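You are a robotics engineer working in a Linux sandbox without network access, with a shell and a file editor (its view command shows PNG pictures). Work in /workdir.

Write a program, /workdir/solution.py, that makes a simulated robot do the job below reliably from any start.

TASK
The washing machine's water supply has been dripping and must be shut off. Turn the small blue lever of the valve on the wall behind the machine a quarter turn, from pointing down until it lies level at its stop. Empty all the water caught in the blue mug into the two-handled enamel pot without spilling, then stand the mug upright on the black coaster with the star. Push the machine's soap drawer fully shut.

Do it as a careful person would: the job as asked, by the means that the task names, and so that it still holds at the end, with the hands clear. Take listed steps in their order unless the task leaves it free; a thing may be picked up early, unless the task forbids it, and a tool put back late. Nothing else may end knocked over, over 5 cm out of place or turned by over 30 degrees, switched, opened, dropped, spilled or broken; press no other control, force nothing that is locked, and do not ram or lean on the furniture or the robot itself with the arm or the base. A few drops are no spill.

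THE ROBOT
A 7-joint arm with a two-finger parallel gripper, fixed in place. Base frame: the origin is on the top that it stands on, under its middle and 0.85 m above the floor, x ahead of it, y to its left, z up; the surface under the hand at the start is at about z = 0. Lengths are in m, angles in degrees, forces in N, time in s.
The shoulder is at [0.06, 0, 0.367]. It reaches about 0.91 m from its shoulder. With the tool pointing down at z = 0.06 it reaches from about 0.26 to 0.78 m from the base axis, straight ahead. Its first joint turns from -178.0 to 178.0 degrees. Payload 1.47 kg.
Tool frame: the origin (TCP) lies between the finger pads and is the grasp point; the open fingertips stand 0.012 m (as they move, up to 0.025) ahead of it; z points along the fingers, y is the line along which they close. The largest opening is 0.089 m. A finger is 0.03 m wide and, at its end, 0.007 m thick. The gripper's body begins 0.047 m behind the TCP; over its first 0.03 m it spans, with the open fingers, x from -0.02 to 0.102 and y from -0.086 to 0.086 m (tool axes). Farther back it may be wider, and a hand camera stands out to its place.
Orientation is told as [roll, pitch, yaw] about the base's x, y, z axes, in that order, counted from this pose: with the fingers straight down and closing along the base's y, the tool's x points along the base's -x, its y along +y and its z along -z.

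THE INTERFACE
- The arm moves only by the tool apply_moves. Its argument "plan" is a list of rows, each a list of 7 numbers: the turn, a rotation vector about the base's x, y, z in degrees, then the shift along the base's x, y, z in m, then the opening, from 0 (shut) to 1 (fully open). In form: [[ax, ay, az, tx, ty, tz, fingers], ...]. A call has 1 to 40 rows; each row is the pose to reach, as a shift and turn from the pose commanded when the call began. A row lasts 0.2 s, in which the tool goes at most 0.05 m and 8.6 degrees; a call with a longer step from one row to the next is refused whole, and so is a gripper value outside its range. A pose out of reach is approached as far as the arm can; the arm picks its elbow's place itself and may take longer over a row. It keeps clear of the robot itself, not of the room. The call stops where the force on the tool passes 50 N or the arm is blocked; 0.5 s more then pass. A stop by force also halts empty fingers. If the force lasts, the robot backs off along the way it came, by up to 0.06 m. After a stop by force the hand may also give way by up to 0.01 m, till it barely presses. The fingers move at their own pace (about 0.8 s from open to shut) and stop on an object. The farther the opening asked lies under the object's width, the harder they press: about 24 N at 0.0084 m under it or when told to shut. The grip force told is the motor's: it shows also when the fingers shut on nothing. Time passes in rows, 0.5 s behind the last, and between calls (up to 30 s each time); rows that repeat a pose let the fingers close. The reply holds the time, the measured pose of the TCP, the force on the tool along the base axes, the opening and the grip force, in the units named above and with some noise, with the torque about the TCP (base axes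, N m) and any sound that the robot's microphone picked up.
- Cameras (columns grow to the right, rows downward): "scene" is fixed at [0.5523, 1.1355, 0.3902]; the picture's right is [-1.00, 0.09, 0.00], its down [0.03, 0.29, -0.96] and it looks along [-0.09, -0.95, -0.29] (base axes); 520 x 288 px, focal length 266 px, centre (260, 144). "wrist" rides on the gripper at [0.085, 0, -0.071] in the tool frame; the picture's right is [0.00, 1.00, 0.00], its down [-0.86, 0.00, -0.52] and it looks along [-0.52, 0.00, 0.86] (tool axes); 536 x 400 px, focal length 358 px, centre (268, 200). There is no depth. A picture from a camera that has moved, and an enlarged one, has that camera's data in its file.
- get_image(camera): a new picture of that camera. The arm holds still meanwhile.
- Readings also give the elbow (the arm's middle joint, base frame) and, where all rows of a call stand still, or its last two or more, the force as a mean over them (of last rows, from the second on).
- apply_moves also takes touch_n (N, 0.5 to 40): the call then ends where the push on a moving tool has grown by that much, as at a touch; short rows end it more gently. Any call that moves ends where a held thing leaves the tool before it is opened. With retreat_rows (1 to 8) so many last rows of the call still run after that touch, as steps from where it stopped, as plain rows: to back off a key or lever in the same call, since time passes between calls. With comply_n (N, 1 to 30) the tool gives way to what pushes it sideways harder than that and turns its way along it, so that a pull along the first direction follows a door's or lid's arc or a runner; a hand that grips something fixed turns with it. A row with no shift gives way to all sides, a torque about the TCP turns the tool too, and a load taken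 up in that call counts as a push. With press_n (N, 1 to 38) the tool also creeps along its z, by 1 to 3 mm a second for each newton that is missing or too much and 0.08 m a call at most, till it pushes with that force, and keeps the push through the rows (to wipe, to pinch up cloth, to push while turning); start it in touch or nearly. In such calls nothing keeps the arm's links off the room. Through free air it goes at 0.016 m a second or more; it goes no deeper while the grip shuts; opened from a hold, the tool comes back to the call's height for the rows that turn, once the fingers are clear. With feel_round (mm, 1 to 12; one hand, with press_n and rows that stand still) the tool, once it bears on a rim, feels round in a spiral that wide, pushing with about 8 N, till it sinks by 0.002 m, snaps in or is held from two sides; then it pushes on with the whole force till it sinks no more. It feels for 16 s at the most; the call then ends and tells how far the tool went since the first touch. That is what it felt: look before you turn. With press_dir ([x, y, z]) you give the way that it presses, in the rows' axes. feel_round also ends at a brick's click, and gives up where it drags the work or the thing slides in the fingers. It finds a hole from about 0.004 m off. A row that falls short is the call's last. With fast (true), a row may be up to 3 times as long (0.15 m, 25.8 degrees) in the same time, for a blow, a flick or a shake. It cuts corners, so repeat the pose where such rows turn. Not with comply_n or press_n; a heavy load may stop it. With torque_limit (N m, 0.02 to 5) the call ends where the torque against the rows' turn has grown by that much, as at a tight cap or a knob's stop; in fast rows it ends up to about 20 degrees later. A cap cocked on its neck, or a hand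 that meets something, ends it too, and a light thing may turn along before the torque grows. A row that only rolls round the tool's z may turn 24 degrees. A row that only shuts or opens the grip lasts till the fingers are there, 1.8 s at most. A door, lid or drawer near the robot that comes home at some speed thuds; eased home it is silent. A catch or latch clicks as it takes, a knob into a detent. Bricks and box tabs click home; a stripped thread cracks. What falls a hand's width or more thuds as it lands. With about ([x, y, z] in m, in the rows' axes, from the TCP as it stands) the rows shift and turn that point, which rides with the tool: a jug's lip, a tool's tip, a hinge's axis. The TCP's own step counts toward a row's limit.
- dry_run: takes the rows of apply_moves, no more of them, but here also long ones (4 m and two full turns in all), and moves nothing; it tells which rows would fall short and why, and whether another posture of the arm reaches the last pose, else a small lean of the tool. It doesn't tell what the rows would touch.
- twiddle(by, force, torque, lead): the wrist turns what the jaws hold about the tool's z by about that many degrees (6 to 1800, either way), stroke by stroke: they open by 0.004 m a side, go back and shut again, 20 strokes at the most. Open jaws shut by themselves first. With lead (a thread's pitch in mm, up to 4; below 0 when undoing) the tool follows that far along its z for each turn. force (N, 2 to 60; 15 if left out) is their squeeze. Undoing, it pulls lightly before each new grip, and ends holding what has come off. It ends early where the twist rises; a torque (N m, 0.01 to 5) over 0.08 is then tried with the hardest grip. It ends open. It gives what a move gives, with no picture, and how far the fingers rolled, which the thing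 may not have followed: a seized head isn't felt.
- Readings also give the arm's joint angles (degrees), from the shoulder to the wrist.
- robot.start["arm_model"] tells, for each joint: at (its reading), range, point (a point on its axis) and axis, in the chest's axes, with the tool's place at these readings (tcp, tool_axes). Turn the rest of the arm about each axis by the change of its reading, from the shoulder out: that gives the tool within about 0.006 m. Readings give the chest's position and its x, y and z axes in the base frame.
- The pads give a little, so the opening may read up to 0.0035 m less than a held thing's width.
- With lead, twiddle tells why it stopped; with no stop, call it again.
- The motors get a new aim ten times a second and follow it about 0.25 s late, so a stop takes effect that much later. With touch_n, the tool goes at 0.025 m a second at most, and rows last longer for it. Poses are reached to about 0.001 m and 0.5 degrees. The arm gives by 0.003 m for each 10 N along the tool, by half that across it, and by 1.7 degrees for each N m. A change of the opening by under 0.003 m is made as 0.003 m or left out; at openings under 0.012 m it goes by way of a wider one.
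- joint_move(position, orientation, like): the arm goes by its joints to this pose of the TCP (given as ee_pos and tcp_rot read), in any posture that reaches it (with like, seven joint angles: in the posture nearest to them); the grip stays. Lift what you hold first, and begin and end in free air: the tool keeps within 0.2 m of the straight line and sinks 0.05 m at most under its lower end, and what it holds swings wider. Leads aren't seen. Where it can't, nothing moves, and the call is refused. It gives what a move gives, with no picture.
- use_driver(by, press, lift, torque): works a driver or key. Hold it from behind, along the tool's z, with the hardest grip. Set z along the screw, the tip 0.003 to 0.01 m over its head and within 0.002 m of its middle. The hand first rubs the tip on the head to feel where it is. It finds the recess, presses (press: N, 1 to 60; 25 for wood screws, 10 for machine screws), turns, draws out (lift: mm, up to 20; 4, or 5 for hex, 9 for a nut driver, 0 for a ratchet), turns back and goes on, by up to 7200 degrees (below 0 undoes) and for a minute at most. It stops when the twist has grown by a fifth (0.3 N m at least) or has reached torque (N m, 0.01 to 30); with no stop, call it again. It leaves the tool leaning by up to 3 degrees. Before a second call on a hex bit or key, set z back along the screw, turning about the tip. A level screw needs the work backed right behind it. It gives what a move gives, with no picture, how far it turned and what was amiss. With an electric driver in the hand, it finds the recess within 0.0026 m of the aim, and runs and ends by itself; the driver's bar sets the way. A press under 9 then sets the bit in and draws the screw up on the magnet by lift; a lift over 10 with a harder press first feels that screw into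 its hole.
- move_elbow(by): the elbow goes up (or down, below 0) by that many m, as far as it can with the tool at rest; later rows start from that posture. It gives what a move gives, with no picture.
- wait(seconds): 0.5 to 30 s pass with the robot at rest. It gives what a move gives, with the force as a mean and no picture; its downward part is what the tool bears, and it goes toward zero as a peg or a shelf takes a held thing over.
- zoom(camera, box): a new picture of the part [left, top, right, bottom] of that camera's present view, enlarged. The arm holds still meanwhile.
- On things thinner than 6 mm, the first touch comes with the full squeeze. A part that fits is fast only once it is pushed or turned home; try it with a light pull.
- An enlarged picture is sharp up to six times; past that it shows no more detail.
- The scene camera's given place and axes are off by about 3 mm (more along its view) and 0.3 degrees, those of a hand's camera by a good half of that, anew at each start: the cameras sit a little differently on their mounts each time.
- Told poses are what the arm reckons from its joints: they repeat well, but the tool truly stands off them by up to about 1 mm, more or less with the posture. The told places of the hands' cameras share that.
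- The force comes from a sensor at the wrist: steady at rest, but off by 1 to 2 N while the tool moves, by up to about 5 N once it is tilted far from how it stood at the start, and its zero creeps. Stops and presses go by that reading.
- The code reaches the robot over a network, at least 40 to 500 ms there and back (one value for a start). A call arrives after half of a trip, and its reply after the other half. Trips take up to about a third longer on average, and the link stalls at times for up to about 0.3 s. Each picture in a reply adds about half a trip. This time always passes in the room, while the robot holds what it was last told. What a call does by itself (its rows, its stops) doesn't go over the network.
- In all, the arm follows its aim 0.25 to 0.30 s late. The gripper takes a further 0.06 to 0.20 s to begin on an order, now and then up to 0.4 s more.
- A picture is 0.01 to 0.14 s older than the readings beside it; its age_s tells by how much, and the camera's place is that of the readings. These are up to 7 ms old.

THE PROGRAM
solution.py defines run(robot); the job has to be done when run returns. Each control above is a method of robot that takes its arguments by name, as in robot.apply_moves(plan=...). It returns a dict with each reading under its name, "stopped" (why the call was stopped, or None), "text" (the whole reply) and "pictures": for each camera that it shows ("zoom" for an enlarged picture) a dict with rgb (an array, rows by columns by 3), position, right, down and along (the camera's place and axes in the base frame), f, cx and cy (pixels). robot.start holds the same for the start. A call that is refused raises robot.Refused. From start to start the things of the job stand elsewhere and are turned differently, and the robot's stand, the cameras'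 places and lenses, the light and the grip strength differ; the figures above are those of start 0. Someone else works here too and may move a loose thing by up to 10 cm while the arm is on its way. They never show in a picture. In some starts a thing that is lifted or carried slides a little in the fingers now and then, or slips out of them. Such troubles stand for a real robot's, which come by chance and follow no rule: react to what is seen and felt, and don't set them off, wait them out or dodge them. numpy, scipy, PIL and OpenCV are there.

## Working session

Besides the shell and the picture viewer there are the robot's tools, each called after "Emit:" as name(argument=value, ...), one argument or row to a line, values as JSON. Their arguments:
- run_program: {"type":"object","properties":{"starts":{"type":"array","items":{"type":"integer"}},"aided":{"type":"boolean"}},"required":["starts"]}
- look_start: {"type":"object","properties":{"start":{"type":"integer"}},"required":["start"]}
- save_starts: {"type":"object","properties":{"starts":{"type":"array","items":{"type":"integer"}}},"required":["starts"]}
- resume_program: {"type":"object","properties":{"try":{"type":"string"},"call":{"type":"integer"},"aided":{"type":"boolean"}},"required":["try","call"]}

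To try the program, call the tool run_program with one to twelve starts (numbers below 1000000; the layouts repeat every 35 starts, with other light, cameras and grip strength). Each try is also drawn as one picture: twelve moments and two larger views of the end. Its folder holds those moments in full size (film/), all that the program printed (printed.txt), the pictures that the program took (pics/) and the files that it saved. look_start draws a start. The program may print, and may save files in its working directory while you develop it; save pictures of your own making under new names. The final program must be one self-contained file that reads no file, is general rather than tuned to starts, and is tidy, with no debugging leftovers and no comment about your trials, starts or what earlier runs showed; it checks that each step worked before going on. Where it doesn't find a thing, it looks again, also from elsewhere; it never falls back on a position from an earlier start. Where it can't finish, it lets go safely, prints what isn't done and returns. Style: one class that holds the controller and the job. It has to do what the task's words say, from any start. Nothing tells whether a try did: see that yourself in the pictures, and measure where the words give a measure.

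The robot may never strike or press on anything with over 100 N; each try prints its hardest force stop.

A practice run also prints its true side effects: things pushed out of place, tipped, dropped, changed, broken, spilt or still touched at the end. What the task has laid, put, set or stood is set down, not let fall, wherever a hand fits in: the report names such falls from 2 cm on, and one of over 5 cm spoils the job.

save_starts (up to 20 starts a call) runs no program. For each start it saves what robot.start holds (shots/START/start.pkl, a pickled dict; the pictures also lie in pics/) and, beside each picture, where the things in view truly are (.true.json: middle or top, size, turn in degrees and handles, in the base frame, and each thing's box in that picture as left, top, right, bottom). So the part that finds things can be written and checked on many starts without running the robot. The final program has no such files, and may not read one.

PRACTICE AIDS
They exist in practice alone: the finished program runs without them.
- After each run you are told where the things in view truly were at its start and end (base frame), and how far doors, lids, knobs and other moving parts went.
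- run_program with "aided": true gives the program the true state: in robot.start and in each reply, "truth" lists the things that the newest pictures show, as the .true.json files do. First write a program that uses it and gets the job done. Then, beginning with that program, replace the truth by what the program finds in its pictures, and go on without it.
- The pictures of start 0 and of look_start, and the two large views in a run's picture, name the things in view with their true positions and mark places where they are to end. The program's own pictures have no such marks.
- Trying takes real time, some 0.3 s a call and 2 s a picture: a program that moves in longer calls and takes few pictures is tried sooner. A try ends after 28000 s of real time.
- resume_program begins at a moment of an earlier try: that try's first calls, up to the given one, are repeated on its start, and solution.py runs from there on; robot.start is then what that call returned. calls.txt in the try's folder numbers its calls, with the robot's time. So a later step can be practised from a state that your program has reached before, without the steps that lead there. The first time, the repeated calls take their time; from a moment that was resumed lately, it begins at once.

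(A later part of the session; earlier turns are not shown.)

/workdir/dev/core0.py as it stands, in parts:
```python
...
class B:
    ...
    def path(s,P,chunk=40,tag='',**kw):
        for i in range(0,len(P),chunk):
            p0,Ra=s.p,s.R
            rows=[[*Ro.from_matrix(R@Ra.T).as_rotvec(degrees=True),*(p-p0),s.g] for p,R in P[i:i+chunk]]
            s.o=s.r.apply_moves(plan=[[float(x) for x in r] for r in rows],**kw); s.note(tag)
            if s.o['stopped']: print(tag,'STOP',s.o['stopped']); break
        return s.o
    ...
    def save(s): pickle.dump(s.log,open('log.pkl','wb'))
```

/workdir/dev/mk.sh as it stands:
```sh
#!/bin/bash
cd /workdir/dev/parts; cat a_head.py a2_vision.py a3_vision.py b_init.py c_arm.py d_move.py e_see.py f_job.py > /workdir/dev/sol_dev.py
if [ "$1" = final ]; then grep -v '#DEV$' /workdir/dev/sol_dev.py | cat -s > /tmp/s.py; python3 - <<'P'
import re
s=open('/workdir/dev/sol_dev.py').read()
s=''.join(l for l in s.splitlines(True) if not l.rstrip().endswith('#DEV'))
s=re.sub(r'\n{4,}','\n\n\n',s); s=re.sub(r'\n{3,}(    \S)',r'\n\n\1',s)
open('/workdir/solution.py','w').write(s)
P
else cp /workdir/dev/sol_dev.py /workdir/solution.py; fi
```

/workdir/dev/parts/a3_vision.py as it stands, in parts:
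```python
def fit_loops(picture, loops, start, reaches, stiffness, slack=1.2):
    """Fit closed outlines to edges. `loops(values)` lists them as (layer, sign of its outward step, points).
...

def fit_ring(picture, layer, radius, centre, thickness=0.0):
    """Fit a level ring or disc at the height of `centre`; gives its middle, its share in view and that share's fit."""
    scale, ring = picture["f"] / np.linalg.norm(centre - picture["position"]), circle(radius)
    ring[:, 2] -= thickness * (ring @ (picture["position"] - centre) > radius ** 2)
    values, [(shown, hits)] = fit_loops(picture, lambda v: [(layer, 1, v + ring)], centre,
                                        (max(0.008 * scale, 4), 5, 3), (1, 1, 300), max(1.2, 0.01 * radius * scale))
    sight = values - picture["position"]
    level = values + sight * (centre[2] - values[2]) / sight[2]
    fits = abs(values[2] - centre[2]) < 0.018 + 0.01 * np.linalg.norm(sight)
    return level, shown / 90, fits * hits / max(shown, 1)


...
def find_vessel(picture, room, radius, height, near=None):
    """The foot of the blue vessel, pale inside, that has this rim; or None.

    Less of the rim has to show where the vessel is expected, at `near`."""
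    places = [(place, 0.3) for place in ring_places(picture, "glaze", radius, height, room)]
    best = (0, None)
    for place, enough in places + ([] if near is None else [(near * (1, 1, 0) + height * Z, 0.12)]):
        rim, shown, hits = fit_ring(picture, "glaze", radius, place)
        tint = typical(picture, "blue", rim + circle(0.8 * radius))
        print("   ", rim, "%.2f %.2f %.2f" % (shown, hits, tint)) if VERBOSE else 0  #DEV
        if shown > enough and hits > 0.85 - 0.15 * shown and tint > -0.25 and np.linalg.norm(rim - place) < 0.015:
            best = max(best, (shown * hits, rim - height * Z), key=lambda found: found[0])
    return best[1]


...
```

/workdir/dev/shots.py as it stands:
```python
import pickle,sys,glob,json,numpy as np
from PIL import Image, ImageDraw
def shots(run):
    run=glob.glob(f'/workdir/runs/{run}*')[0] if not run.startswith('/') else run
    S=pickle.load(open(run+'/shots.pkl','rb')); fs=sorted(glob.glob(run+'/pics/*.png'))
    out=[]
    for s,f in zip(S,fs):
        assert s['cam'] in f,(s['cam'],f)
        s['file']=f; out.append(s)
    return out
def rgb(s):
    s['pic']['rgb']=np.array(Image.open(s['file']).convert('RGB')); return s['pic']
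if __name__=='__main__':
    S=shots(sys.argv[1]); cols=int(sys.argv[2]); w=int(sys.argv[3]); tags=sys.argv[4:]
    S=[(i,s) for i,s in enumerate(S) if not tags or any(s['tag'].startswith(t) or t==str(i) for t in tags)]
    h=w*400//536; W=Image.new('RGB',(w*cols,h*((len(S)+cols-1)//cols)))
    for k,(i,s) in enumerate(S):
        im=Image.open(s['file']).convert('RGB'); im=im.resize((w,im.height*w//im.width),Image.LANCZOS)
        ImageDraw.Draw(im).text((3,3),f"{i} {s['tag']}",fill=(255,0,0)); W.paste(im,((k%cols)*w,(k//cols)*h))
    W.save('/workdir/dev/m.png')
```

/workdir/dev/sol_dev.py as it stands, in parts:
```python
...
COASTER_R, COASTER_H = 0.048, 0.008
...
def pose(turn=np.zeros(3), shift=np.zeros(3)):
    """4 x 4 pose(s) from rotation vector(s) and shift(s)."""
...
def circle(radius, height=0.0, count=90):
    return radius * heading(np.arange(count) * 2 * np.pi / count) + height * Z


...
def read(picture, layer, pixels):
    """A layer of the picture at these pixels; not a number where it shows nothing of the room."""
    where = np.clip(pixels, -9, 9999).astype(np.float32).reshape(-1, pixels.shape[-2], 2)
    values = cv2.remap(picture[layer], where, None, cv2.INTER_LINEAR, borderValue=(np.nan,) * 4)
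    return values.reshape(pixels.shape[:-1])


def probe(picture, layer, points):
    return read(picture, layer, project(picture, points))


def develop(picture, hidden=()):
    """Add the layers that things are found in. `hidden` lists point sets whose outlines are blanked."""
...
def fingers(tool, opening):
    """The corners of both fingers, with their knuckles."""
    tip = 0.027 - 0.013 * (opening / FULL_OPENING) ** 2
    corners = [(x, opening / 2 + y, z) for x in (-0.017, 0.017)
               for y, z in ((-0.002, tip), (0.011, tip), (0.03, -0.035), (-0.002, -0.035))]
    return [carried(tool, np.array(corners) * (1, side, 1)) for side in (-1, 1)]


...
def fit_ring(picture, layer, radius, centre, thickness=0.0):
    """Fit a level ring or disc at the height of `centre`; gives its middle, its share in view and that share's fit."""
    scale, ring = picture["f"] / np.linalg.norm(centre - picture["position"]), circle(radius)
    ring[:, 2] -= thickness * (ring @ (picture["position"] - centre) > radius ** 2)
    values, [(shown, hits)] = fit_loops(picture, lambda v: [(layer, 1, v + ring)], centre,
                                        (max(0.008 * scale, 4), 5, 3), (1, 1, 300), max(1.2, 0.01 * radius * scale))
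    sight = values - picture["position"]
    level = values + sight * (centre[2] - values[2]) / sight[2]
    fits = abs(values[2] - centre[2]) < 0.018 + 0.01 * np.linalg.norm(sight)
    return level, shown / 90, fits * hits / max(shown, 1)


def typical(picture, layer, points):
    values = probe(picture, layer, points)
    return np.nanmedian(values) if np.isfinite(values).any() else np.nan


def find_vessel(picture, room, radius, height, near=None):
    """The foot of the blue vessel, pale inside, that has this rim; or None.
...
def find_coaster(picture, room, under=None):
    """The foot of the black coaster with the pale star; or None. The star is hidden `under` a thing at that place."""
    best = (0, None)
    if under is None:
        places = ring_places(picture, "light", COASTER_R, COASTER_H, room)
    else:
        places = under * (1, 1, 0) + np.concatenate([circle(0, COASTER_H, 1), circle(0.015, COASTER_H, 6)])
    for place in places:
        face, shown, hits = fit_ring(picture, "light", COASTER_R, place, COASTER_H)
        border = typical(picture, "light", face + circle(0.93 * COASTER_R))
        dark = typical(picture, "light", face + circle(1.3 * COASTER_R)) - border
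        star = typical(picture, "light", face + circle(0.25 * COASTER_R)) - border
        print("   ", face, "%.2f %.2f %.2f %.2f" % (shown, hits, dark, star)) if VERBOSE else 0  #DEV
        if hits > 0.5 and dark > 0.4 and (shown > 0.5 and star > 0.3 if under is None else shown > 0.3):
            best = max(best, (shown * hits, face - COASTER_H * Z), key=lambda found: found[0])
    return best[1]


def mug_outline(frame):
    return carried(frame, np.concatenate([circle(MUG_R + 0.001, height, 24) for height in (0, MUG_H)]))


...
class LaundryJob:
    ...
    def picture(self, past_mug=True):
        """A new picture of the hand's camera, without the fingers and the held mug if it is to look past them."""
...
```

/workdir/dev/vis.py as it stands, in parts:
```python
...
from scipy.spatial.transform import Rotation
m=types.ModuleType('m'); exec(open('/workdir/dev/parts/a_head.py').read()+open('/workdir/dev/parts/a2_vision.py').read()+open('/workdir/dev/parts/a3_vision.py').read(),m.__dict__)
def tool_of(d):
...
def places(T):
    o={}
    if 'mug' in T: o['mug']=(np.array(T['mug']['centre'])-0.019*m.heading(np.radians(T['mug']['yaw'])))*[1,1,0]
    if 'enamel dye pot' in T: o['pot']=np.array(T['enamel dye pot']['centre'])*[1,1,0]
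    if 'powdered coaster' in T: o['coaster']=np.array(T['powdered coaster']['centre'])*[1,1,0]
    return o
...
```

Emit:
run_program(
  starts=[112,113,114,115,116,117],
  aided=true,
)

```text
start 112: the program ran to its end; ended at 511 s after 320 calls; force stops 0; side effects: none; picture: runs/017_start112/film.png
truly, at the start (base frame, m): washer stop valve lever middle [0.722, 0.098, 0.226], turned to 0.0 degrees (shut 0.0, open 90.0); mug middle [0.243, 0.194, 0.048], turned -91.0 degrees; enamel dye pot middle [0.513, 0.359, 0.05], turned -56.0 degrees; powdered coaster middle [0.617, 0.115, 0.004], turned 85.0 degrees; washing machine soap drawer middle [0.377, 0.522, -0.08], slid to 0.1 (shut 0.0, open 0.2)
truly, at the end (base frame, m): washer stop valve lever middle [0.739, 0.115, 0.25], turned to 90.0 degrees (shut 0.0, open 90.0); mug middle [0.604, 0.041, 0.05], turned -72.0 degrees; enamel dye pot middle [0.513, 0.359, 0.05], turned -56.0 degrees; powdered coaster middle [0.617, 0.115, 0.004], turned 85.0 degrees; washing machine soap drawer middle [0.377, 0.522, -0.08], slid to 0.1 (shut 0.0, open 0.2); washing machine program dial middle [0.255, 0.388, -0.073], turned to -0.0 degrees (shut 0.0, open 315.0)
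truly, parts that move: washer stop valve lever turns from 0 (shut) to 90 (open) degrees: 0 at the start, 0 to 90 on the way, 90 at the end; washing machine soap drawer slides from 0 (shut) to 200 (open) mm: 100 at the start, 100 to 100 on the way, 100 at the end; washing machine program dial turns from 0 (shut) to 315 (open) degrees: -0 at the start, -0 to -0 on the way, -0 at the end; tumble dryer water tank slides from 0 (shut) to 200 (open) mm: 0 at the start, 0 to 0 on the way, 0 at the end
! the arm finds no way to take the mug
! the mug has slipped out of the fingers
! the mug is not to be seen standing on the machine
! the mug is not to be seen standing on the machine
! the mug is not to be seen standing on the machine
! the mug is not to be seen standing on the machine
! the mug is not to be seen standing on the machine
! the mug is not to be seen standing on the machine
! the mug is not to be seen standing on the machine
! the mug is not to be seen standing on the machine
Not done: stand the mug on the coaster; shut the soap drawer; see that all still holds. Reason: the mug is not to be seen standing on the machine.

start 113: the program ran to its end; ended at 466 s after 315 calls; force stops 0; side effects: none; picture: runs/017_start113/film.png
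truly, at the start (base frame, m): washer stop valve lever middle [0.687, 0.134, 0.226], turned to 0.0 degrees (shut 0.0, open 90.0); mug middle [0.355, 0.215, 0.048], turned -13.0 degrees; enamel dye pot middle [0.513, 0.391, 0.05], turned 37.0 degrees; powdered coaster middle [0.491, 0.101, 0.004], turned 144.0 degrees; washing machine soap drawer middle [0.341, 0.558, -0.08], slid to 0.1 (shut 0.0, open 0.2)
truly, at the end (base frame, m): washer stop valve lever middle [0.704, 0.151, 0.25], turned to 90.0 degrees (shut 0.0, open 90.0); mug middle [0.502, 0.056, 0.056], turned -61.0 degrees; enamel dye pot middle [0.513, 0.391, 0.05], turned 37.0 degrees; powdered coaster middle [0.492, 0.101, 0.004], turned 144.0 degrees; washing machine soap drawer middle [0.341, 0.558, -0.08], slid to 0.1 (shut 0.0, open 0.2); washing machine program dial middle [0.219, 0.424, -0.073], turned to -0.0 degrees (shut 0.0, open 315.0)
truly, parts that move: washer stop valve lever turns from 0 (shut) to 90 (open) degrees: 0 at the start, 0 to 90 on the way, 90 at the end; washing machine soap drawer slides from 0 (shut) to 200 (open) mm: 100 at the start, 100 to 100 on the way, 100 at the end; washing machine program dial turns from 0 (shut) to 315 (open) degrees: -0 at the start, -0 to -0 on the way, -0 at the end; tumble dryer water tank slides from 0 (shut) to 200 (open) mm: 0 at the start, 0 to 0 on the way, 0 at the end
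! the mug or the pot was moved
! the mug has slipped out of the fingers
! the mug does not stand on the middle of the coaster
! the coaster is not to be seen standing on the machine
! the coaster is not to be seen standing on the machine
! the coaster is not to be seen standing on the machine
! the coaster is not to be seen standing on the machine
! the coaster is not to be seen standing on the machine
! the coaster is not to be seen standing on the machine
! the coaster is not to be seen standing on the machine
Not done: stand the mug on the coaster; shut the soap drawer; see that all still holds. Reason: the coaster is not to be seen standing on the machine.

start 114: the program ran to its end; ended at 420 s after 250 calls; force stops 0; side effects: none; picture: runs/017_start114/film.png
truly, at the start (base frame, m): washer stop valve lever middle [0.722, 0.098, 0.226], turned to 0.0 degrees (shut 0.0, open 90.0); mug middle [0.29, 0.208, 0.048], turned 114.0 degrees; enamel dye pot middle [0.633, 0.227, 0.05], turned -169.0 degrees; powdered coaster middle [0.53, -0.001, 0.004], turned -127.0 degrees; washing machine soap drawer middle [0.377, 0.522, -0.08], slid to 0.1 (shut 0.0, open 0.2); laundry detergent middle [0.693, 0.156, 0.692], turned -135.0 degrees; laundry detergent middle [0.523, -0.014, 0.692], turned -135.0 degrees; washing machine plug middle [0.531, -0.149, 0.243], turned -135.0 degrees
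truly, at the end (base frame, m): washer stop valve lever middle [0.739, 0.115, 0.25], turned to 90.0 degrees (shut 0.0, open 90.0); mug middle [0.528, 0.017, 0.056], turned 94.0 degrees; enamel dye pot middle [0.633, 0.227, 0.05], turned -169.0 degrees; powdered coaster middle [0.53, -0.001, 0.004], turned -127.0 degrees; washing machine soap drawer middle [0.447, 0.451, -0.08], slid to 0.0 (shut 0.0, open 0.2); washing machine plug middle [0.531, -0.149, 0.243], turned -135.0 degrees; laundry detergent middle [0.693, 0.156, 0.692], turned -135.0 degrees; washing machine cord middle [0.55, -0.134, 0.062]; laundry detergent middle [0.523, -0.014, 0.692], turned -135.0 degrees
truly, parts that move: washer stop valve lever turns from 0 (shut) to 90 (open) degrees: 0 at the start, 0 to 90 on the way, 90 at the end; washing machine soap drawer slides from 0 (shut) to 200 (open) mm: 100 at the start, -0 to 100 on the way, 0 at the end; washing machine program dial turns from 0 (shut) to 315 (open) degrees: -0 at the start, -0 to -0 on the way, -0 at the end; tumble dryer water tank slides from 0 (shut) to 200 (open) mm: 0 at the start, 0 to 0 on the way, 0 at the end; washing machine door turns from 0 (shut) to 130 (open) degrees: 0 at the start, 0 to 0 on the way, 0 at the end
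! the mug or the pot was moved
! the mug has slipped out of the fingers
! the mug does not stand on the middle of the coaster
Done.

start 115: the program ran to its end; ended at 172 s after 89 calls; force stops 0; side effects: tea mug is still touched; picture: runs/017_start115/film.png
truly, at the start (base frame, m): washer stop valve lever middle [0.722, 0.098, 0.226], turned to 0.0 degrees (shut 0.0, open 90.0); mug middle [0.215, 0.253, 0.048], turned -15.0 degrees; enamel dye pot middle [0.392, 0.373, 0.05], turned -128.0 degrees; powdered coaster middle [0.611, 0.197, 0.004], turned -8.0 degrees; washing machine soap drawer middle [0.376, 0.522, -0.08], slid to 0.1 (shut 0.0, open 0.2)
truly, at the end (base frame, m): washer stop valve lever middle [0.739, 0.115, 0.25], turned to 90.0 degrees (shut 0.0, open 90.0); mug middle [0.214, 0.254, 0.06], turned -16.0 degrees; enamel dye pot middle [0.392, 0.373, 0.05], turned -128.0 degrees; powdered coaster middle [0.611, 0.197, 0.004], turned -8.0 degrees; washing machine soap drawer middle [0.376, 0.522, -0.08], slid to 0.1 (shut 0.0, open 0.2); washing machine program dial middle [0.255, 0.389, -0.073], turned to -0.0 degrees (shut 0.0, open 315.0); powdered coaster middle [0.34, -0.001, 0.004], turned -45.0 degrees; tumble dryer water tank middle [-0.031, 0.014, -0.082], slid to 0.0 (shut 0.0, open 0.2)
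truly, parts that move: washer stop valve lever turns from 0 (shut) to 90 (open) degrees: 0 at the start, 0 to 90 on the way, 90 at the end; washing machine soap drawer slides from 0 (shut) to 200 (open) mm: 100 at the start, 100 to 100 on the way, 100 at the end; washing machine program dial turns from 0 (shut) to 315 (open) degrees: -0 at the start, -0 to -0 on the way, -0 at the end; tumble dryer water tank slides from 0 (shut) to 200 (open) mm: 0 at the start, 0 to 0 on the way, 0 at the end; washing machine power button slides from 0 (shut) to 2 (open) mm: -0 at the start, -0 to -0 on the way, -0 at the end; washing machine start button slides from 0 (shut) to 2 (open) mm: -0 at the start, -0 to -0 on the way, -0 at the end
! the mug or the pot was moved
! the mug has slipped out of the fingers
! the arm can't tip the mug over the pot with this hold
! the arm can't tip the mug over the pot with this hold
! the arm can't tip the mug over the pot with this hold
! the arm can't tip the mug over the pot with this hold
! the arm can't tip the mug over the pot with this hold
! the arm can't tip the mug over the pot with this hold
Not done: empty the mug into the pot; stand the mug on the coaster; shut the soap drawer; see that all still holds. Reason: the arm can't tip the mug over the pot with this hold.

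start 116: the program ran to its end; ended at 495 s after 261 calls; force stops 0; side effects: none; picture: runs/017_start116/film.png
truly, at the start (base frame, m): washer stop valve lever middle [0.133, -0.758, 0.226], turned to 0.0 degrees (shut 0.0, open 90.0); mug middle [0.165, -0.234, 0.048], turned 99.0 degrees; enamel dye pot middle [0.436, -0.521, 0.05], turned -150.0 degrees; powdered coaster middle [0.152, -0.689, 0.004], turned -99.0 degrees; washing machine soap drawer middle [0.557, -0.412, -0.08], slid to 0.1 (shut 0.0, open 0.2)
truly, at the end (base frame, m): washer stop valve lever middle [0.15, -0.775, 0.25], turned to 90.0 degrees (shut 0.0, open 90.0); mug middle [0.139, -0.681, 0.055], turned 146.0 degrees; enamel dye pot middle [0.436, -0.521, 0.05], turned -150.0 degrees; powdered coaster middle [0.152, -0.689, 0.004], turned -99.0 degrees; washing machine soap drawer middle [0.487, -0.483, -0.08], slid to 0.0 (shut 0.0, open 0.2); laundry detergent middle [0.021, -0.559, 0.692], turned 135.0 degrees; powdered coaster middle [0.041, -0.465, 0.004], turned -135.0 degrees; washing machine cord middle [-0.099, -0.585, 0.062]
truly, parts that move: washer stop valve lever turns from 0 (shut) to 90 (open) degrees: 0 at the start, 0 to 90 on the way, 90 at the end; washing machine soap drawer slides from 0 (shut) to 200 (open) mm: 100 at the start, -0 to 100 on the way, 0 at the end; washing machine program dial turns from 0 (shut) to 315 (open) degrees: -0 at the start, -0 to -0 on the way, -0 at the end; tumble dryer water tank slides from 0 (shut) to 200 (open) mm: 0 at the start, 0 to 0 on the way, 0 at the end; washing machine start button slides from 0 (shut) to 2 (open) mm: -0 at the start, -0 to -0 on the way, -0 at the end; washing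 machine door turns from 0 (shut) to 130 (open) degrees: 0 at the start, 0 to 0 on the way, 0 at the end
! the mug or the pot was moved
! the mug has slipped out of the fingers
! the mug does not stand on the middle of the coaster
! the coaster is not to be seen standing on the machine
Done.

start 117: the program ran to its end; ended at 415 s after 228 calls; force stops 0; side effects: none; picture: runs/017_start117/film.png
truly, at the start (base frame, m): washer stop valve lever middle [0.68, -0.442, 0.226], turned to 0.0 degrees (shut 0.0, open 90.0); mug middle [0.348, 0.023, 0.048], turned -91.0 degrees; enamel dye pot middle [0.742, -0.11, 0.05], turned -178.0 degrees; powdered coaster middle [0.699, -0.426, 0.004], turned -9.0 degrees; washing machine soap drawer middle [0.736, 0.103, -0.08], slid to 0.1 (shut 0.0, open 0.2); washing machine plug middle [0.37, -0.481, 0.243], turned 180.0 degrees; laundry detergent middle [0.46, -0.38, 0.692], turned 180.0 degrees; small spray bottle middle [0.22, -0.38, 0.662], turned 180.0 degrees; powdered coaster middle [0.446, -0.3, 0.004], turned -90.0 degrees; washing machine cord middle [0.394, -0.484, 0.062]
truly, at the end (base frame, m): washer stop valve lever middle [0.704, -0.442, 0.25], turned to 90.0 degrees (shut 0.0, open 90.0); mug middle [0.643, -0.381, 0.048], turned -4.0 degrees; enamel dye pot middle [0.742, -0.11, 0.05], turned -178.0 degrees; powdered coaster middle [0.699, -0.426, 0.004], turned -9.0 degrees; washing machine soap drawer middle [0.736, 0.003, -0.08], slid to 0.0 (shut 0.0, open 0.2); washing machine plug middle [0.37, -0.481, 0.243], turned 180.0 degrees; powdered coaster middle [0.446, -0.3, 0.004], turned -90.0 degrees; laundry detergent middle [0.7, -0.38, 0.692], turned 180.0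 degrees; laundry detergent middle [0.46, -0.38, 0.692], turned 180.0 degrees
truly, parts that move: washer stop valve lever turns from 0 (shut) to 90 (open) degrees: 0 at the start, 0 to 90 on the way, 90 at the end; washing machine soap drawer slides from 0 (shut) to 200 (open) mm: 100 at the start, -0 to 100 on the way, 0 at the end; washing machine program dial turns from 0 (shut) to 315 (open) degrees: -0 at the start, -0 to -0 on the way, -0 at the end; tumble dryer water tank slides from 0 (shut) to 200 (open) mm: 0 at the start, 0 to 0 on the way, 0 at the end; washing machine power button slides from 0 (shut) to 2 (open) mm: -0 at the start, -0 to -0 on the way, -0 at the end; washing machine start button slides from 0 (shut) to 2 (open) mm: -0 at the start, -0 to -0 on the way, -0 at the end; washing machine door turns from 0 (shut) to 130 (open) degrees: 0 at the start, 0 to 0 on the way, 0 at the end
! the mug or the pot was moved
! the mug has slipped out of the fingers
Done.
```

```bash
cd /workdir/dev; export OMP_NUM_THREADS=1; for r in 112 113 117; do echo == $r; grep SIZE ../runs/017_start$r/dev.txt; sed -n '/INJECT coaster/,$p' ../runs/017_start$r/dev.txt | grep -E 'notice|under|TROUBLE|MOVED|down.* [1-9][0-9]*\.[0-9]$' | head -11 | cut -c1-150; done; echo == 115;  sed -n '/INJECT pot/,$p' ../runs/017_start115/dev.txt | head -20 | cut -c1-150; for r in 112 113 114 116 117; do sed -n '/INJECT pot/,/INJECT coaster/p' ../runs/017_start$r/dev.txt | grep -E 'notice|MOVED|tip|plan' | cut -c1-100 | head -5; done
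```

```text
== 112
    0 SIZE 0.055
  221 down -0.0005 2.2
  224 down -0.0020 5.3
  230 MOVED coaster [0.6017 0.0627 0.    ] [0.6166 0.1156 0.    ]
  230 notice 36 mug coaster [0.6166 0.1156 0.    ] None
  234 notice 37 None coaster [0.6157 0.1141 0.    ] None pot [0.5127 0.3581 0.    ] -56
  237 notice 38 None pot [0.5117 0.3589 0.    ] -56
  240 notice 39 None coaster [0.6159 0.1158 0.    ] None pot [0.5132 0.3595 0.    ] -56
  242 notice 40 None coaster [0.6161 0.1149 0.    ] None
  245 notice 41 None pot [0.5118 0.3573 0.    ] -56
  248 notice 42 None coaster [0.6157 0.1145 0.    ] None pot [0.5127 0.3583 0.    ] -56
  251 notice 43 None pot [0.5118 0.359  0.    ] -56
== 113
    0 SIZE 0.03
  210 down -0.0005 1.4
  213 down -0.0020 5.0
  219 MOVED coaster [0.4934 0.0712 0.    ] [0.4941 0.1011 0.    ]
  219 notice 38 mug coaster [0.4941 0.1011 0.    ] None mug [0.4952 0.0722 0.008 ] -62
  222 under 39 [0.4927 0.103  0.    ] [0.4952 0.0722 0.008 ]
  222 TROUBLE RuntimeError('the mug does not stand on the middle of the coaster')
  224 notice 40 mug mug [0.4951 0.072  0.008 ] -60
  227 under 41 [0.4931 0.1025 0.    ] [0.4951 0.072  0.008 ]
  236 notice 42 coaster mug [0.4951 0.0712 0.008 ] -60
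  238 notice 43 None pot [0.5155 0.3908 0.    ] -142 mug [0.4939 0.0738 0.008 ] -60
  240 notice 44 None pot [0.5156 0.391  0.    ] -142
== 117
    0 SIZE 0.09
  283 down -0.0080 1.9
  286 down -0.0095 5.7
  293 notice 38 mug mug [ 0.6262 -0.3747  0.008 ] -4
  296 under 39 None [ 0.6262 -0.3747  0.008 ]
  304 under 40 [ 0.6357 -0.3766  0.    ] [ 0.6262 -0.3747  0.008 ]
  372 notice 43 mug mug [ 0.6277 -0.3749  0.008 ] -4
  374 under 44 None [ 0.6277 -0.3749  0.008 ]
  403 under 45 [ 0.6348 -0.3775  0.    ] [ 0.6277 -0.3749  0.008 ]
== 115
  172 INJECT pot
  172 carry 0 -0.0509
  172 carry 0 -0.0509
  172 carry 0 -0.0324
  172 carry 0 -0.03
  172 carry 0 -0.0509
  172 carry 0 -0.0488
  172 carry 0 -0.0102
  172 carry 0 -0.0202
  172 carry 0 -0.0509
  172 carry 0 -0.0509
  172 carry 0 -0.0509
  172 carry 0 -0.0509
  172 carry 0 -0.0094
  172 carry 0 -0.0509
  172 carry 0 -0.0509
  172 carry 0 -0.0509
  172 carry 0 -0.0148
  172 carry 0 -0.0509
  172 carry 0 -0.0509
  141 pour plan 0.0234 [0.77 0.09 0.69 0.09 0.5  0.3  0.25 0.45]
  148 MOVED pot [0.4723 0.429  0.    ] [0.5117 0.3594 0.    ]
  148 notice 26 None coaster [0.6155 0.1151 0.    ] None pot [0.5117 0.3594 0.    ] -56
  152 pour plan 0.0233 [0.77 0.14 0.6  0.09 0.46 0.3  0.11 0.23]
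  155 notice 28 None coaster [0.6155 0.1151 0.    ] None pot [0.5128 0.3585 0.    ] -56
  125 pour plan 0.022 [1.   0.17 0.75 0.22 0.96 0.38 0.58 0.04]
  132 MOVED pot [0.4588 0.4492 0.    ] [0.5157 0.3917 0.    ]
  132 notice 26 None coaster [0.4938 0.1012 0.    ] None pot [0.5157 0.3917 0.    ] -142
  135 pour plan 0.022 [1.   0.19 0.77 0.12 0.95 0.39 0.61 0.05]
  138 notice 28 None coaster [0.4937 0.1013 0.    ] None
  134 pour plan 0.022 [0.81 0.19 0.91 0.19 0.72 0.49 0.53 0.01]
  141 MOVED pot [0.5927 0.2958 0.    ] [0.6323 0.2268 0.    ]
  141 notice 26 None coaster [ 0.5297 -0.0025  0.    ] None pot [0.6323 0.2268 0.    ] -168
  144 pour plan 0.022 [0.81 0.22 0.8  0.09 0.59 0.54 0.41 0.  ]
  148 notice 28 None coaster [ 0.5297 -0.002   0.    ] None pot [0.6323 0.2263 0.    ] -168
  153 pour plan 0.022 [0.88 0.01 0.91 0.54 1.   0.28 0.   0.  ]
  161 notice 30 None coaster [ 0.1525 -0.693   0.    ] None
  161 tip 20 0.034
  167 notice 32 None
  177 MOVED pot [ 0.4385 -0.4425  0.    ] [ 0.4398 -0.5227  0.    ]
  189 pour plan 0.0238 [0.22 0.23 0.09 0.19 0.38 0.16 0.55 0.14]
  198 MOVED pot [ 0.746  -0.0295  0.    ] [ 0.746  -0.1059  0.    ]
  198 notice 26 None coaster [ 0.7042 -0.4205  0.    ] None pot [ 0.746  -0.1059  0.    ] None
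  200 pour plan 0.0237 [0.22 0.25 0.06 0.14 0.35 0.21 0.72 0.14]
  204 notice 28 None coaster [ 0.704  -0.4219  0.    ] None
```

```bash
cd /workdir/dev; export OMP_NUM_THREADS=1; cat > mm.py <<'P'
# montage over runs: RUN:idx,idx ...
import sys; sys.path.insert(0,'/workdir/dev')
import shots
from PIL import Image, ImageDraw
cols,w=int(sys.argv[1]),int(sys.argv[2]); h=w*400//536; ims=[]
for a in sys.argv[3:]:
    run,ks=a.split(':'); S=shots.shots(run)
    for k in ks.split(','):
        im=Image.open(S[int(k)]['file']).convert('RGB').resize((w,h),Image.LANCZOS); ImageDraw.Draw(im).text((3,3),f"{run[9:]}:{k} {S[int(k)]['tag']}",fill=(255,0,0)); ims.append(im)
W=Image.new('RGB',(w*cols,h*((len(ims)+cols-1)//cols)))
for k,im in enumerate(ims): W.paste(im,(k%cols*w,k//cols*h))
W.save('/workdir/dev/m.png')
P
python3 mm.py 4 320 017_start112:33,34,35,36 017_start113:36,37,38,42 017_start117:36,38,39,40
```

```text
(no output)
```

View /workdir/dev/m.png

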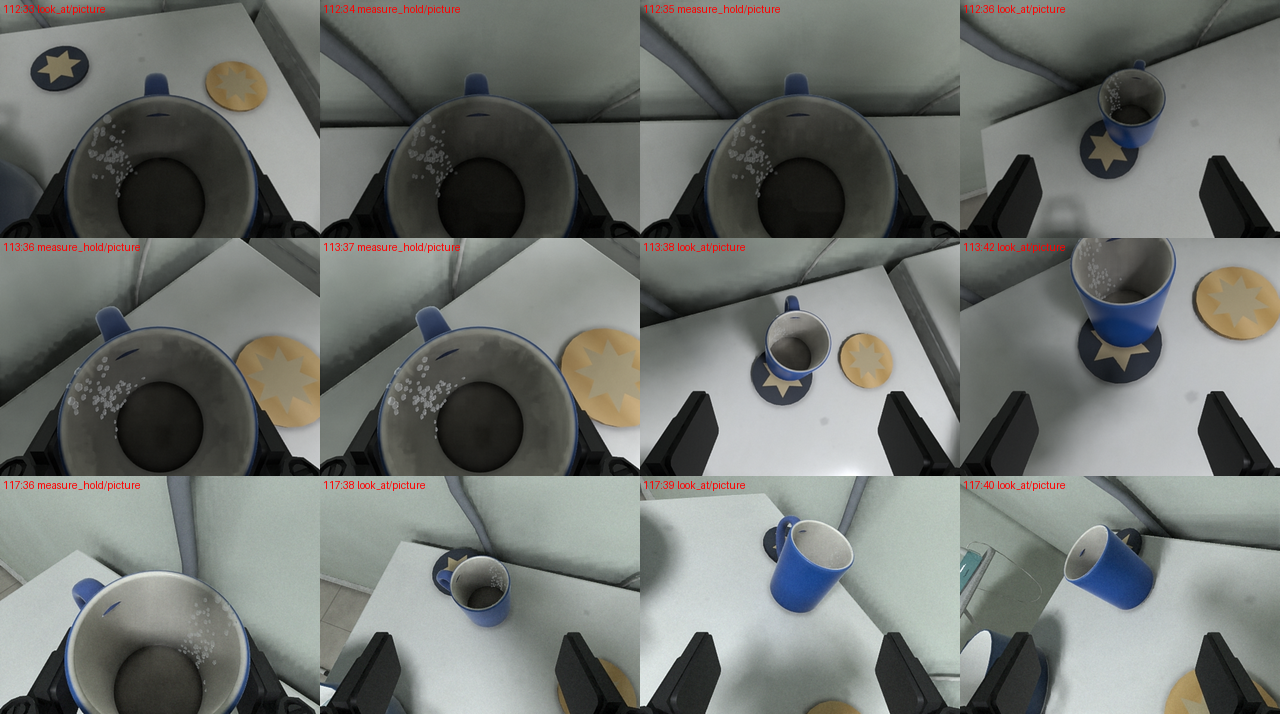

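```bash
cd /workdir/dev; export OMP_NUM_THREADS=1; cat > t_u.py <<'P'
import sys,glob,re; sys.path.insert(0,'/workdir/dev')
import shots, sol_dev as m, numpy as np
from multiprocessing import Pool
def one(run):
    S=shots.shots(run); o=[]
    for l in open(run+'/dev.txt'):
        w=l.split()
        if len(w)>2 and w[1]=='under':
            s=S[int(w[2])]; foot=s['foot']['mug']
            p=m.develop(m.develop(shots.rgb(s),m.fingers(s['tool'],s['opening'])),[m.mug_outline(m.pose(shift=foot))])
            f=m.find_coaster(p,s['room'],foot)
            if f is None: o.append('None'); continue
            face,shown,hits=m.fit_ring(p,'light',m.COASTER_R,f+m.COASTER_H*m.Z,m.COASTER_H)
            ring=face+m.circle(0.93*m.COASTER_R); b=m.probe(p,'blue',ring); li=m.probe(p,'light',ring); out=m.typical(p,'light',face+m.circle(1.3*m.COASTER_R))
            o.append('%.0fmm s%.2f h%.2f b%.2f/%.2f d%.2f'%(1e3*np.linalg.norm((f-foot)[:2]),shown,hits,np.nanmedian(b),np.nanpercentile(b,80),np.nanmean(np.where(np.isnan(li),np.nan,li<out-0.4))))
    return run[18:]+' '+' | '.join(o)
if __name__=='__main__':
    print('\n'.join(Pool(2).map(one,sorted(glob.glob('/workdir/runs/'+sys.argv[1])))))
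P
python3 t_u.py '01[567]_*' 2>/dev/null | cut -c1-190
```

```text
start60 2mm s0.58 h0.92 b0.16/0.17 d1.00 | 6mm s0.60 h0.94 b0.18/0.20 d1.00
start64 2mm s0.58 h0.98 b0.17/0.21 d1.00 | 1mm s0.57 h1.00 b0.17/0.18 d1.00
start71 6mm s0.51 h1.00 b0.19/0.20 d1.00 | 5mm s0.54 h1.00 b0.18/0.20 d1.00
start74 1mm s0.54 h0.94 b0.18/0.20 d1.00 | 1mm s0.57 h1.00 b0.17/0.18 d1.00
start78 3mm s0.56 h1.00 b0.17/0.19 d1.00 | 1mm s0.61 h1.00 b0.17/0.20 d1.00
start80 1mm s0.59 h0.92 b0.18/0.19 d1.00 | 2mm s0.57 h0.92 b0.16/0.17 d1.00
start85 4mm s0.57 h0.96 b0.18/0.20 d1.00 | 3mm s0.56 h1.00 b0.15/0.17 d1.00
start96 3mm s0.60 h1.00 b0.19/0.21 d1.00 | 1mm s0.58 h1.00 b0.17/0.19 d1.00
start100 1mm s0.59 h0.96 b0.17/0.18 d1.00 | 0mm s0.59 h0.91 b0.17/0.19 d1.00
start101 4mm s0.59 h1.00 b0.16/0.19 d1.00 | 3mm s0.58 h1.00 b0.18/0.19 d1.00
start102 3mm s0.60 h0.93 b0.18/0.21 d0.94 | 2mm s0.61 h0.96 b0.17/0.20 d1.00
start103 3mm s0.58 h0.94 b0.14/0.16 d1.00 | 4mm s0.56 h0.94 b0.14/0.16 d1.00
start104 7mm s0.57 h0.90 b0.18/0.49 d1.00 | 9mm s0.58 h0.92 b0.18/0.23 d1.00
start105 2mm s0.58 h0.98 b0.18/0.21 d1.00 | 3mm s0.58 h0.85 b0.22/0.32 d1.00
start106 4mm s0.58 h0.94 b0.19/0.21 d0.96 | 5mm s0.57 h1.00 b0.16/0.17 d1.00
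start107 3mm s0.57 h1.00 b0.16/0.17 d1.00 | 5mm s0.57 h1.00 b0.19/0.20 d1.00
start108 4mm s0.58 h0.96 b0.17/0.19 d1.00 | 2mm s0.59 h0.96 b0.18/0.19 d1.00
start109 3mm s0.58 h1.00 b0.17/0.18 d1.00 | 1mm s0.59 h1.00 b0.17/0.18 d1.00
start110 2mm s0.59 h0.96 b0.16/0.17 d1.00 | 3mm s0.58 h0.98 b0.17/0.18 d1.00
start111 2mm s0.58 h1.00 b0.13/0.15 d1.00 | 1mm s0.58 h1.00 b0.15/0.16 d1.00
start112 
start113 31mm s0.64 h1.00 b0.19/0.20 d1.00 | 31mm s0.64 h1.00 b0.19/0.20 d1.00 | 31mm s0.64 h1.00 b0.17/0.18 d1.00 | 31mm s0.64 h1.00 b0.17/0.18 d1.00 | 31mm s0.64 h1.00 b0.18/0.19 d1.00 | 3
start114 None | None | 4mm s0.59 h0.94 b0.18/0.19 d1.00 | 3mm s0.58 h0.98 b0.16/0.18 d1.00
start115 
start116 32mm s0.54 h1.00 b0.20/0.22 d1.00 | 31mm s0.53 h1.00 b0.20/0.23 d1.00 | 9mm s0.51 h0.59 b-0.01/0.48 d0.42 | None | None | 2mm s0.60 h0.91 b0.22/0.24 d0.94
start117 None | 10mm s0.48 h0.70 b0.00/0.02 d0.56 | None | 8mm s0.46 h0.49 b0.01/0.18 d1.00
```

```bash
cd /workdir/dev; export OMP_NUM_THREADS=1; cp sol_dev.py old/sol_prev.py; cat vis.py | head -30; python3 - <<'P'
s=open('parts/a3_vision.py').read()
s=s.replace("max(1.2, 0.01 * radius * scale))","max(1.2, 0.0016 * scale))")
s=s.replace('''def typical(picture, layer, points):
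    values = probe(picture, layer, points)
    return np.nanmedian(values) if np.isfinite(values).any() else np.nan''','''def typical(picture, layer, points, percentile=50):
    values = probe(picture, layer, points)
    return np.nanpercentile(values, percentile) if np.isfinite(values).any() else np.nan''')
s=s.replace('''face + circle(0.93 * COASTER_R))''','''face + circle(0.93 * COASTER_R), 75)''')
s=s.replace('''        if hits > 0.5 and dark > 0.4 and (shown > 0.5 and star > 0.3 if under is None else shown > 0.3):''','''        if dark > 0.4 and (min(shown, hits) > 0.5 and star > 0.3 if under is None else shown > 0.3 and hits > 0.78):''')
open('parts/a3_vision.py','w').write(s)
P
./mk.sh
cat > t_reg.py <<'P'
import sys,glob,pickle; sys.path.insert(0,'/workdir/dev'); sys.path.insert(0,'/workdir/dev/old')
from vis import *
import sol_prev as o
from multiprocessing import Pool
def one(run):
    out=[]; S=SH.shots(run); R=S[-1]['room']
    for i,s in enumerate(S[:48]):
        if s['cam']!='wrist' or 'measure_hold' in s['tag'] or not s['truth']: continue
        hid=m.fingers(s['tool'],s['opening'])
        if s['hold'] is not None: hid.append(m.mug_outline(s['tool']@np.linalg.inv(s['hold'])))
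        p=m.develop(SH.rgb(s),hid); T=places(s['truth'])
        for n in T:
            if n not in('pot','mug','coaster') or n=='mug' and s['hold'] is not None: continue
            r=[]
            for k in (o,m):
                f=k.find_coaster(p,R) if n=='coaster' else k.find_vessel(p,R,m.POT_RIM,m.POT_H,s['foot'].get('pot')) if n=='pot' else k.find_vessel(p,R,m.MUG_RIM,m.MUG_H+0.004)
                r.append(np.nan if f is None else np.linalg.norm((f-T[n])[:2]))
            out.append((run[14:],i,n,*r))
    return out
if __name__=='__main__':
    O=sum(Pool(2).map(one,glob.glob('/workdir/runs/'+sys.argv[1]),1),[]); pickle.dump(O,open('/tmp/reg.pkl','wb'))
    for n in ('pot','mug','coaster'):
        A=np.array([o[3:] for o in O if o[2]==n])
        print(n,'found',(A<0.02).sum(0),'false',(A>=0.02).sum(0),'p95',np.nanpercentile(A,95,0).round(4))
        print('  lost',[o[:2] for o in O if o[2]==n and o[3]<0.02 and not o[4]<0.02][:8]); print('  false',[(*o[:2],round(o[4],3)) for o in O if o[2]==n and o[4]>=0.02][:10])
P
time python3 t_reg.py '01[357]_*' | sed 's/np.float64//g'; python3 t_u.py '017_*' | cut -c1-150
```

```text
import numpy as np, cv2, types, warnings, time, sys
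warnings.simplefilter('ignore'); np.set_printoptions(precision=4,suppress=True,linewidth=200)
from lib import load, room
import shots as SH
from scipy.spatial.transform import Rotation
m=types.ModuleType('m'); exec(open('/workdir/dev/parts/a_head.py').read()+open('/workdir/dev/parts/a2_vision.py').read()+open('/workdir/dev/parts/a3_vision.py').read(),m.__dict__)
def tool_of(d):
    t=m.pose(shift=d['ee_pos']); t[:3,:3]=Rotation.from_euler('xyz',d['tcp_rot'],degrees=True).as_matrix()@m.TOOL_AT_REST; return t
def start(s):
    d,T=load(s); P=d['pictures']
    return d,T,m.develop(P['scene']),m.develop(P['wrist'],m.fingers(tool_of(d),d['opening']))
def true_room(T):
    o,R=room(T); return m.aimed(o-0.13*R[:,0]+0.245*R[:,1],m.Z,R[:,0])
def shot(s,opening=None):
    c=SH.rgb(s)
    if opening is None: opening=s.get('opening',0 if s['tag'] in('valve2','valve3','valve4','drawer2') else 0.078 if s['hold'] is not None else 0.089)
    return m.develop(c,m.fingers(s['tool'],opening) if s['cam']=='wrist' else ())
def show(p,curves=(),k=1):
    im=p['rgb'].copy(); im[np.isnan(p['light'])]//=2; im[np.isnan(p['light']),0]+=60
    im=cv2.resize(im,None,fx=k,fy=k,interpolation=cv2.INTER_CUBIC)
    for c,col in curves:
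        uv=(m.project(p,c) if c.shape[-1]==3 else c)
        for u in ((uv+0.5)*k-0.5):
            if np.abs(u).max()<5000: cv2.circle(im,(int(round(u[0])),int(round(u[1]))),1 if k>1 else 0,col,-1)
    return im
def tile(ims,cols,w=None):
    if w: ims=[cv2.resize(i,(w,i.shape[0]*w//i.shape[1]),interpolation=cv2.INTER_AREA) for i in ims]
    h=max(i.shape[0] for i in ims); w=max(i.shape[1] for i in ims); W=np.zeros((h*((len(ims)+cols-1)//cols),w*cols,3),np.uint8)
    for k,i in enumerate(ims): W[(k//cols)*h:(k//cols)*h+i.shape[0],(k%cols)*w:(k%cols)*w+i.shape[1]]=i
    cv2.imwrite('/workdir/dev/m.png',W[...,::-1])
pot found [185 189] false [0 0] p95 [0.0044 0.0046]
  lost []
  false []
mug found [238 239] false [1 1] p95 [0.0075 0.0077]
  lost []
  false [('015_start96', 25, (0.022))]
coaster found [189 178] false [0 2] p95 [0.0048 0.005 ]
  lost [('015_start71', 27), ('015_start85', 31), ('013_start54', 25), ('013_start51', 20), ('015_start78', 25), ('013_start57', 21), ('017_start114', 43), ('013_start66', 21)]
  false [('013_start60', 46, (0.217)), ('015_start60', 16, (0.211))]
start112 
start113 31mm s0.64 h1.00 b0.19/0.20 d1.00 | 31mm s0.64 h1.00 b0.19/0.20 d1.00 | 31mm s0.64 h1.00 b0.17/0.18 d1.00 | 28mm s0.64 h1.00 b0.17/0.18 d1.00
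start114 None | None | 4mm s0.59 h0.94 b0.18/0.19 d1.00 | 3mm s0.58 h0.98 b0.16/0.18 d1.00
start115 
start116 32mm s0.54 h1.00 b0.20/0.22 d1.00 | 31mm s0.53 h1.00 b0.20/0.23 d1.00 | None | None | None | 3mm s0.60 h0.93 b0.22/0.24 d0.94
start117 None | None | None | None
real	6m32.735s
user	12m11.114s
sys	0m11.760s
```

```bash
cd /workdir/dev; export OMP_NUM_THREADS=1; python3 - <<'P'
s=open('parts/a3_vision.py').read()
old=s[s.index("def fit_ring("):s.index("def typical")]
new='''def fit_ring(picture, layer, radius, centre, thickness=0.0, askew=False):
    """Fit a ring or disc at the height of `centre`; gives its middle, its share in view and that share's fit."""
    scale, ring = picture["f"] / np.linalg.norm(centre - picture["position"]), circle(radius)
    ring[:, 2] -= thickness * (ring @ (picture["position"] - centre) > radius ** 2)
    start, stiffness = ([*centre, 0, 0], (1, 1, 300, 10, 10)) if askew else (centre, (1, 1, 300))
    values, [(shown, hits)] = fit_loops(
        picture, lambda v: [(layer, 1, v[:3] + ring + askew * (ring[:, :2] @ v[-2:])[:, None] * Z)], start,
        (max(0.008 * scale, 4), 5, 3), stiffness, max(1.2, 0.01 * radius * scale))
    sight = values[:3] - picture["position"]
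    level = values[:3] + sight * (centre[2] - values[2]) / sight[2]
    fits = abs(values[2] - centre[2]) < 0.018 + 0.01 * np.linalg.norm(sight) and np.linalg.norm(values[3:]) < 0.2
    return level, shown / 90, fits * hits / max(shown, 1)


'''
s=s.replace(old,new)
s=s.replace('''        rim, shown, hits = fit_ring(picture, "glaze", radius, place)
''','''        rim, shown, hits = fit_ring(picture, "glaze", radius, place)
        if shown > 0.8 and 0.2 < hits < 0.75:  # it may stand on the edge of something
            rim, shown, hits = fit_ring(picture, "glaze", radius, place, askew=True)
''')
s=s.replace("face + circle(0.93 * COASTER_R), 75)","face + circle(0.93 * COASTER_R), 50 if under is None else 75)")
open('parts/a3_vision.py','w').write(s)
P
./mk.sh; cat > t_x2.py <<'P'
import sys; sys.path.insert(0,'/workdir/dev')
from vis import *
m.VERBOSE=True
S=SH.shots(sys.argv[1])
for i in map(int,sys.argv[2:]):
    s=S[i]; p=m.develop(SH.rgb(s), m.fingers(s['tool'],s['opening']))
    print(i,places(s['truth'])['mug']); print(m.find_vessel(p,s['room'],m.MUG_RIM,m.MUG_H+m.COASTER_H/2))
P
python3 t_x2.py 017_start112 36 37 40
```

```text
36 [0.5981 0.0591 0.    ]
    [0.5942 0.0469 0.099 ] 1.00 0.00 -0.07
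    [0.5932 0.1404 0.099 ] 1.00 0.20 0.00
    [0.6437 0.1079 0.099 ] 1.00 0.24 -0.00
    [0.6602 0.1236 0.099 ] 0.91 0.17 -0.00
    [0.5683 0.1123 0.099 ] 1.00 0.16 0.01
None
37 [0.5981 0.0591 0.    ]
    [0.367 0.056 0.099] 1.00 1.00 -0.53
    [0.5733 0.1822 0.099 ] 1.00 0.16 0.00
    [0.6304 0.2932 0.099 ] 1.00 0.29 -0.01
    [0.5131 0.2169 0.099 ] 1.00 0.00 -0.00
    [0.5917 0.0405 0.099 ] 0.19 1.00 -0.03
None
40 [0.5981 0.0591 0.    ]
    [0.3717 0.0301 0.099 ] 1.00 1.00 -0.52
    [0.5939 0.0456 0.099 ] 1.00 0.00 -0.05
    [0.5742 0.1552 0.099 ] 0.62 0.32 -0.01
    [0.6405 0.1073 0.099 ] 0.57 0.37 0.00
    [0.6258 0.1201 0.099 ] 0.62 0.32 0.00
None
```

```bash
cd /workdir/dev; export OMP_NUM_THREADS=1; cat > t_x3.py <<'P'
import sys; sys.path.insert(0,'/workdir/dev')
from vis import *
S=SH.shots('017_start112')
for i in (36,38,39,40,41,42,43):
    s=S[i]; p=m.develop(SH.rgb(s), m.fingers(s['tool'],s['opening']))
    c=np.array([0.594,0.046,0.099]); ring=m.circle(m.MUG_RIM); scale=p['f']/np.linalg.norm(c-p['position'])
    print(i,'%.2f'%(p['f']/scale),m.fit_loops(p,lambda v:[('glaze',1,v+ring)],c,(max(0.008*scale,4),5,3),(1,1,300)),
     m.fit_loops(p,lambda v:[('glaze',1,v[:3]+ring+(ring[:,:2]@v[3:])[:,None]*m.Z)],[*c,0,0],(max(0.008*scale,4),5,3),(1,1,300,10,10)))
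P
python3 t_x3.py | sed 's/np.int64//g'
```

```text
36 0.25 (array([0.5987, 0.0457, 0.0896]), [((90), (48))]) (array([0.5955, 0.0458, 0.0946, 0.1506, 0.2065]), [((90), (90))])
38 0.41 (array([0.594, 0.046, 0.099]), [((0), (0))]) (array([0.594, 0.046, 0.099, 0.   , 0.   ]), [((0), (0))])
39 0.39 (array([0.5936, 0.0443, 0.0977]), [((90), (51))]) (array([0.5939, 0.0465, 0.0975, 0.0997, 0.2055]), [((90), (69))])
40 0.36 (array([0.6038, 0.0371, 0.0786]), [((90), (41))]) (array([0.5959, 0.044 , 0.0955, 0.1037, 0.2039]), [((90), (90))])
41 0.43 (array([0.594, 0.046, 0.099]), [((0), (0))]) (array([0.594, 0.046, 0.099, 0.   , 0.   ]), [((0), (0))])
42 0.45 (array([0.5912, 0.0411, 0.0989]), [((19), (18))]) (array([0.5922, 0.0414, 0.0989, 0.0426, 0.003 ]), [((19), (19))])
43 0.51 (array([0.594, 0.046, 0.099]), [((0), (0))]) (array([0.594, 0.046, 0.099, 0.   , 0.   ]), [((0), (0))])
```

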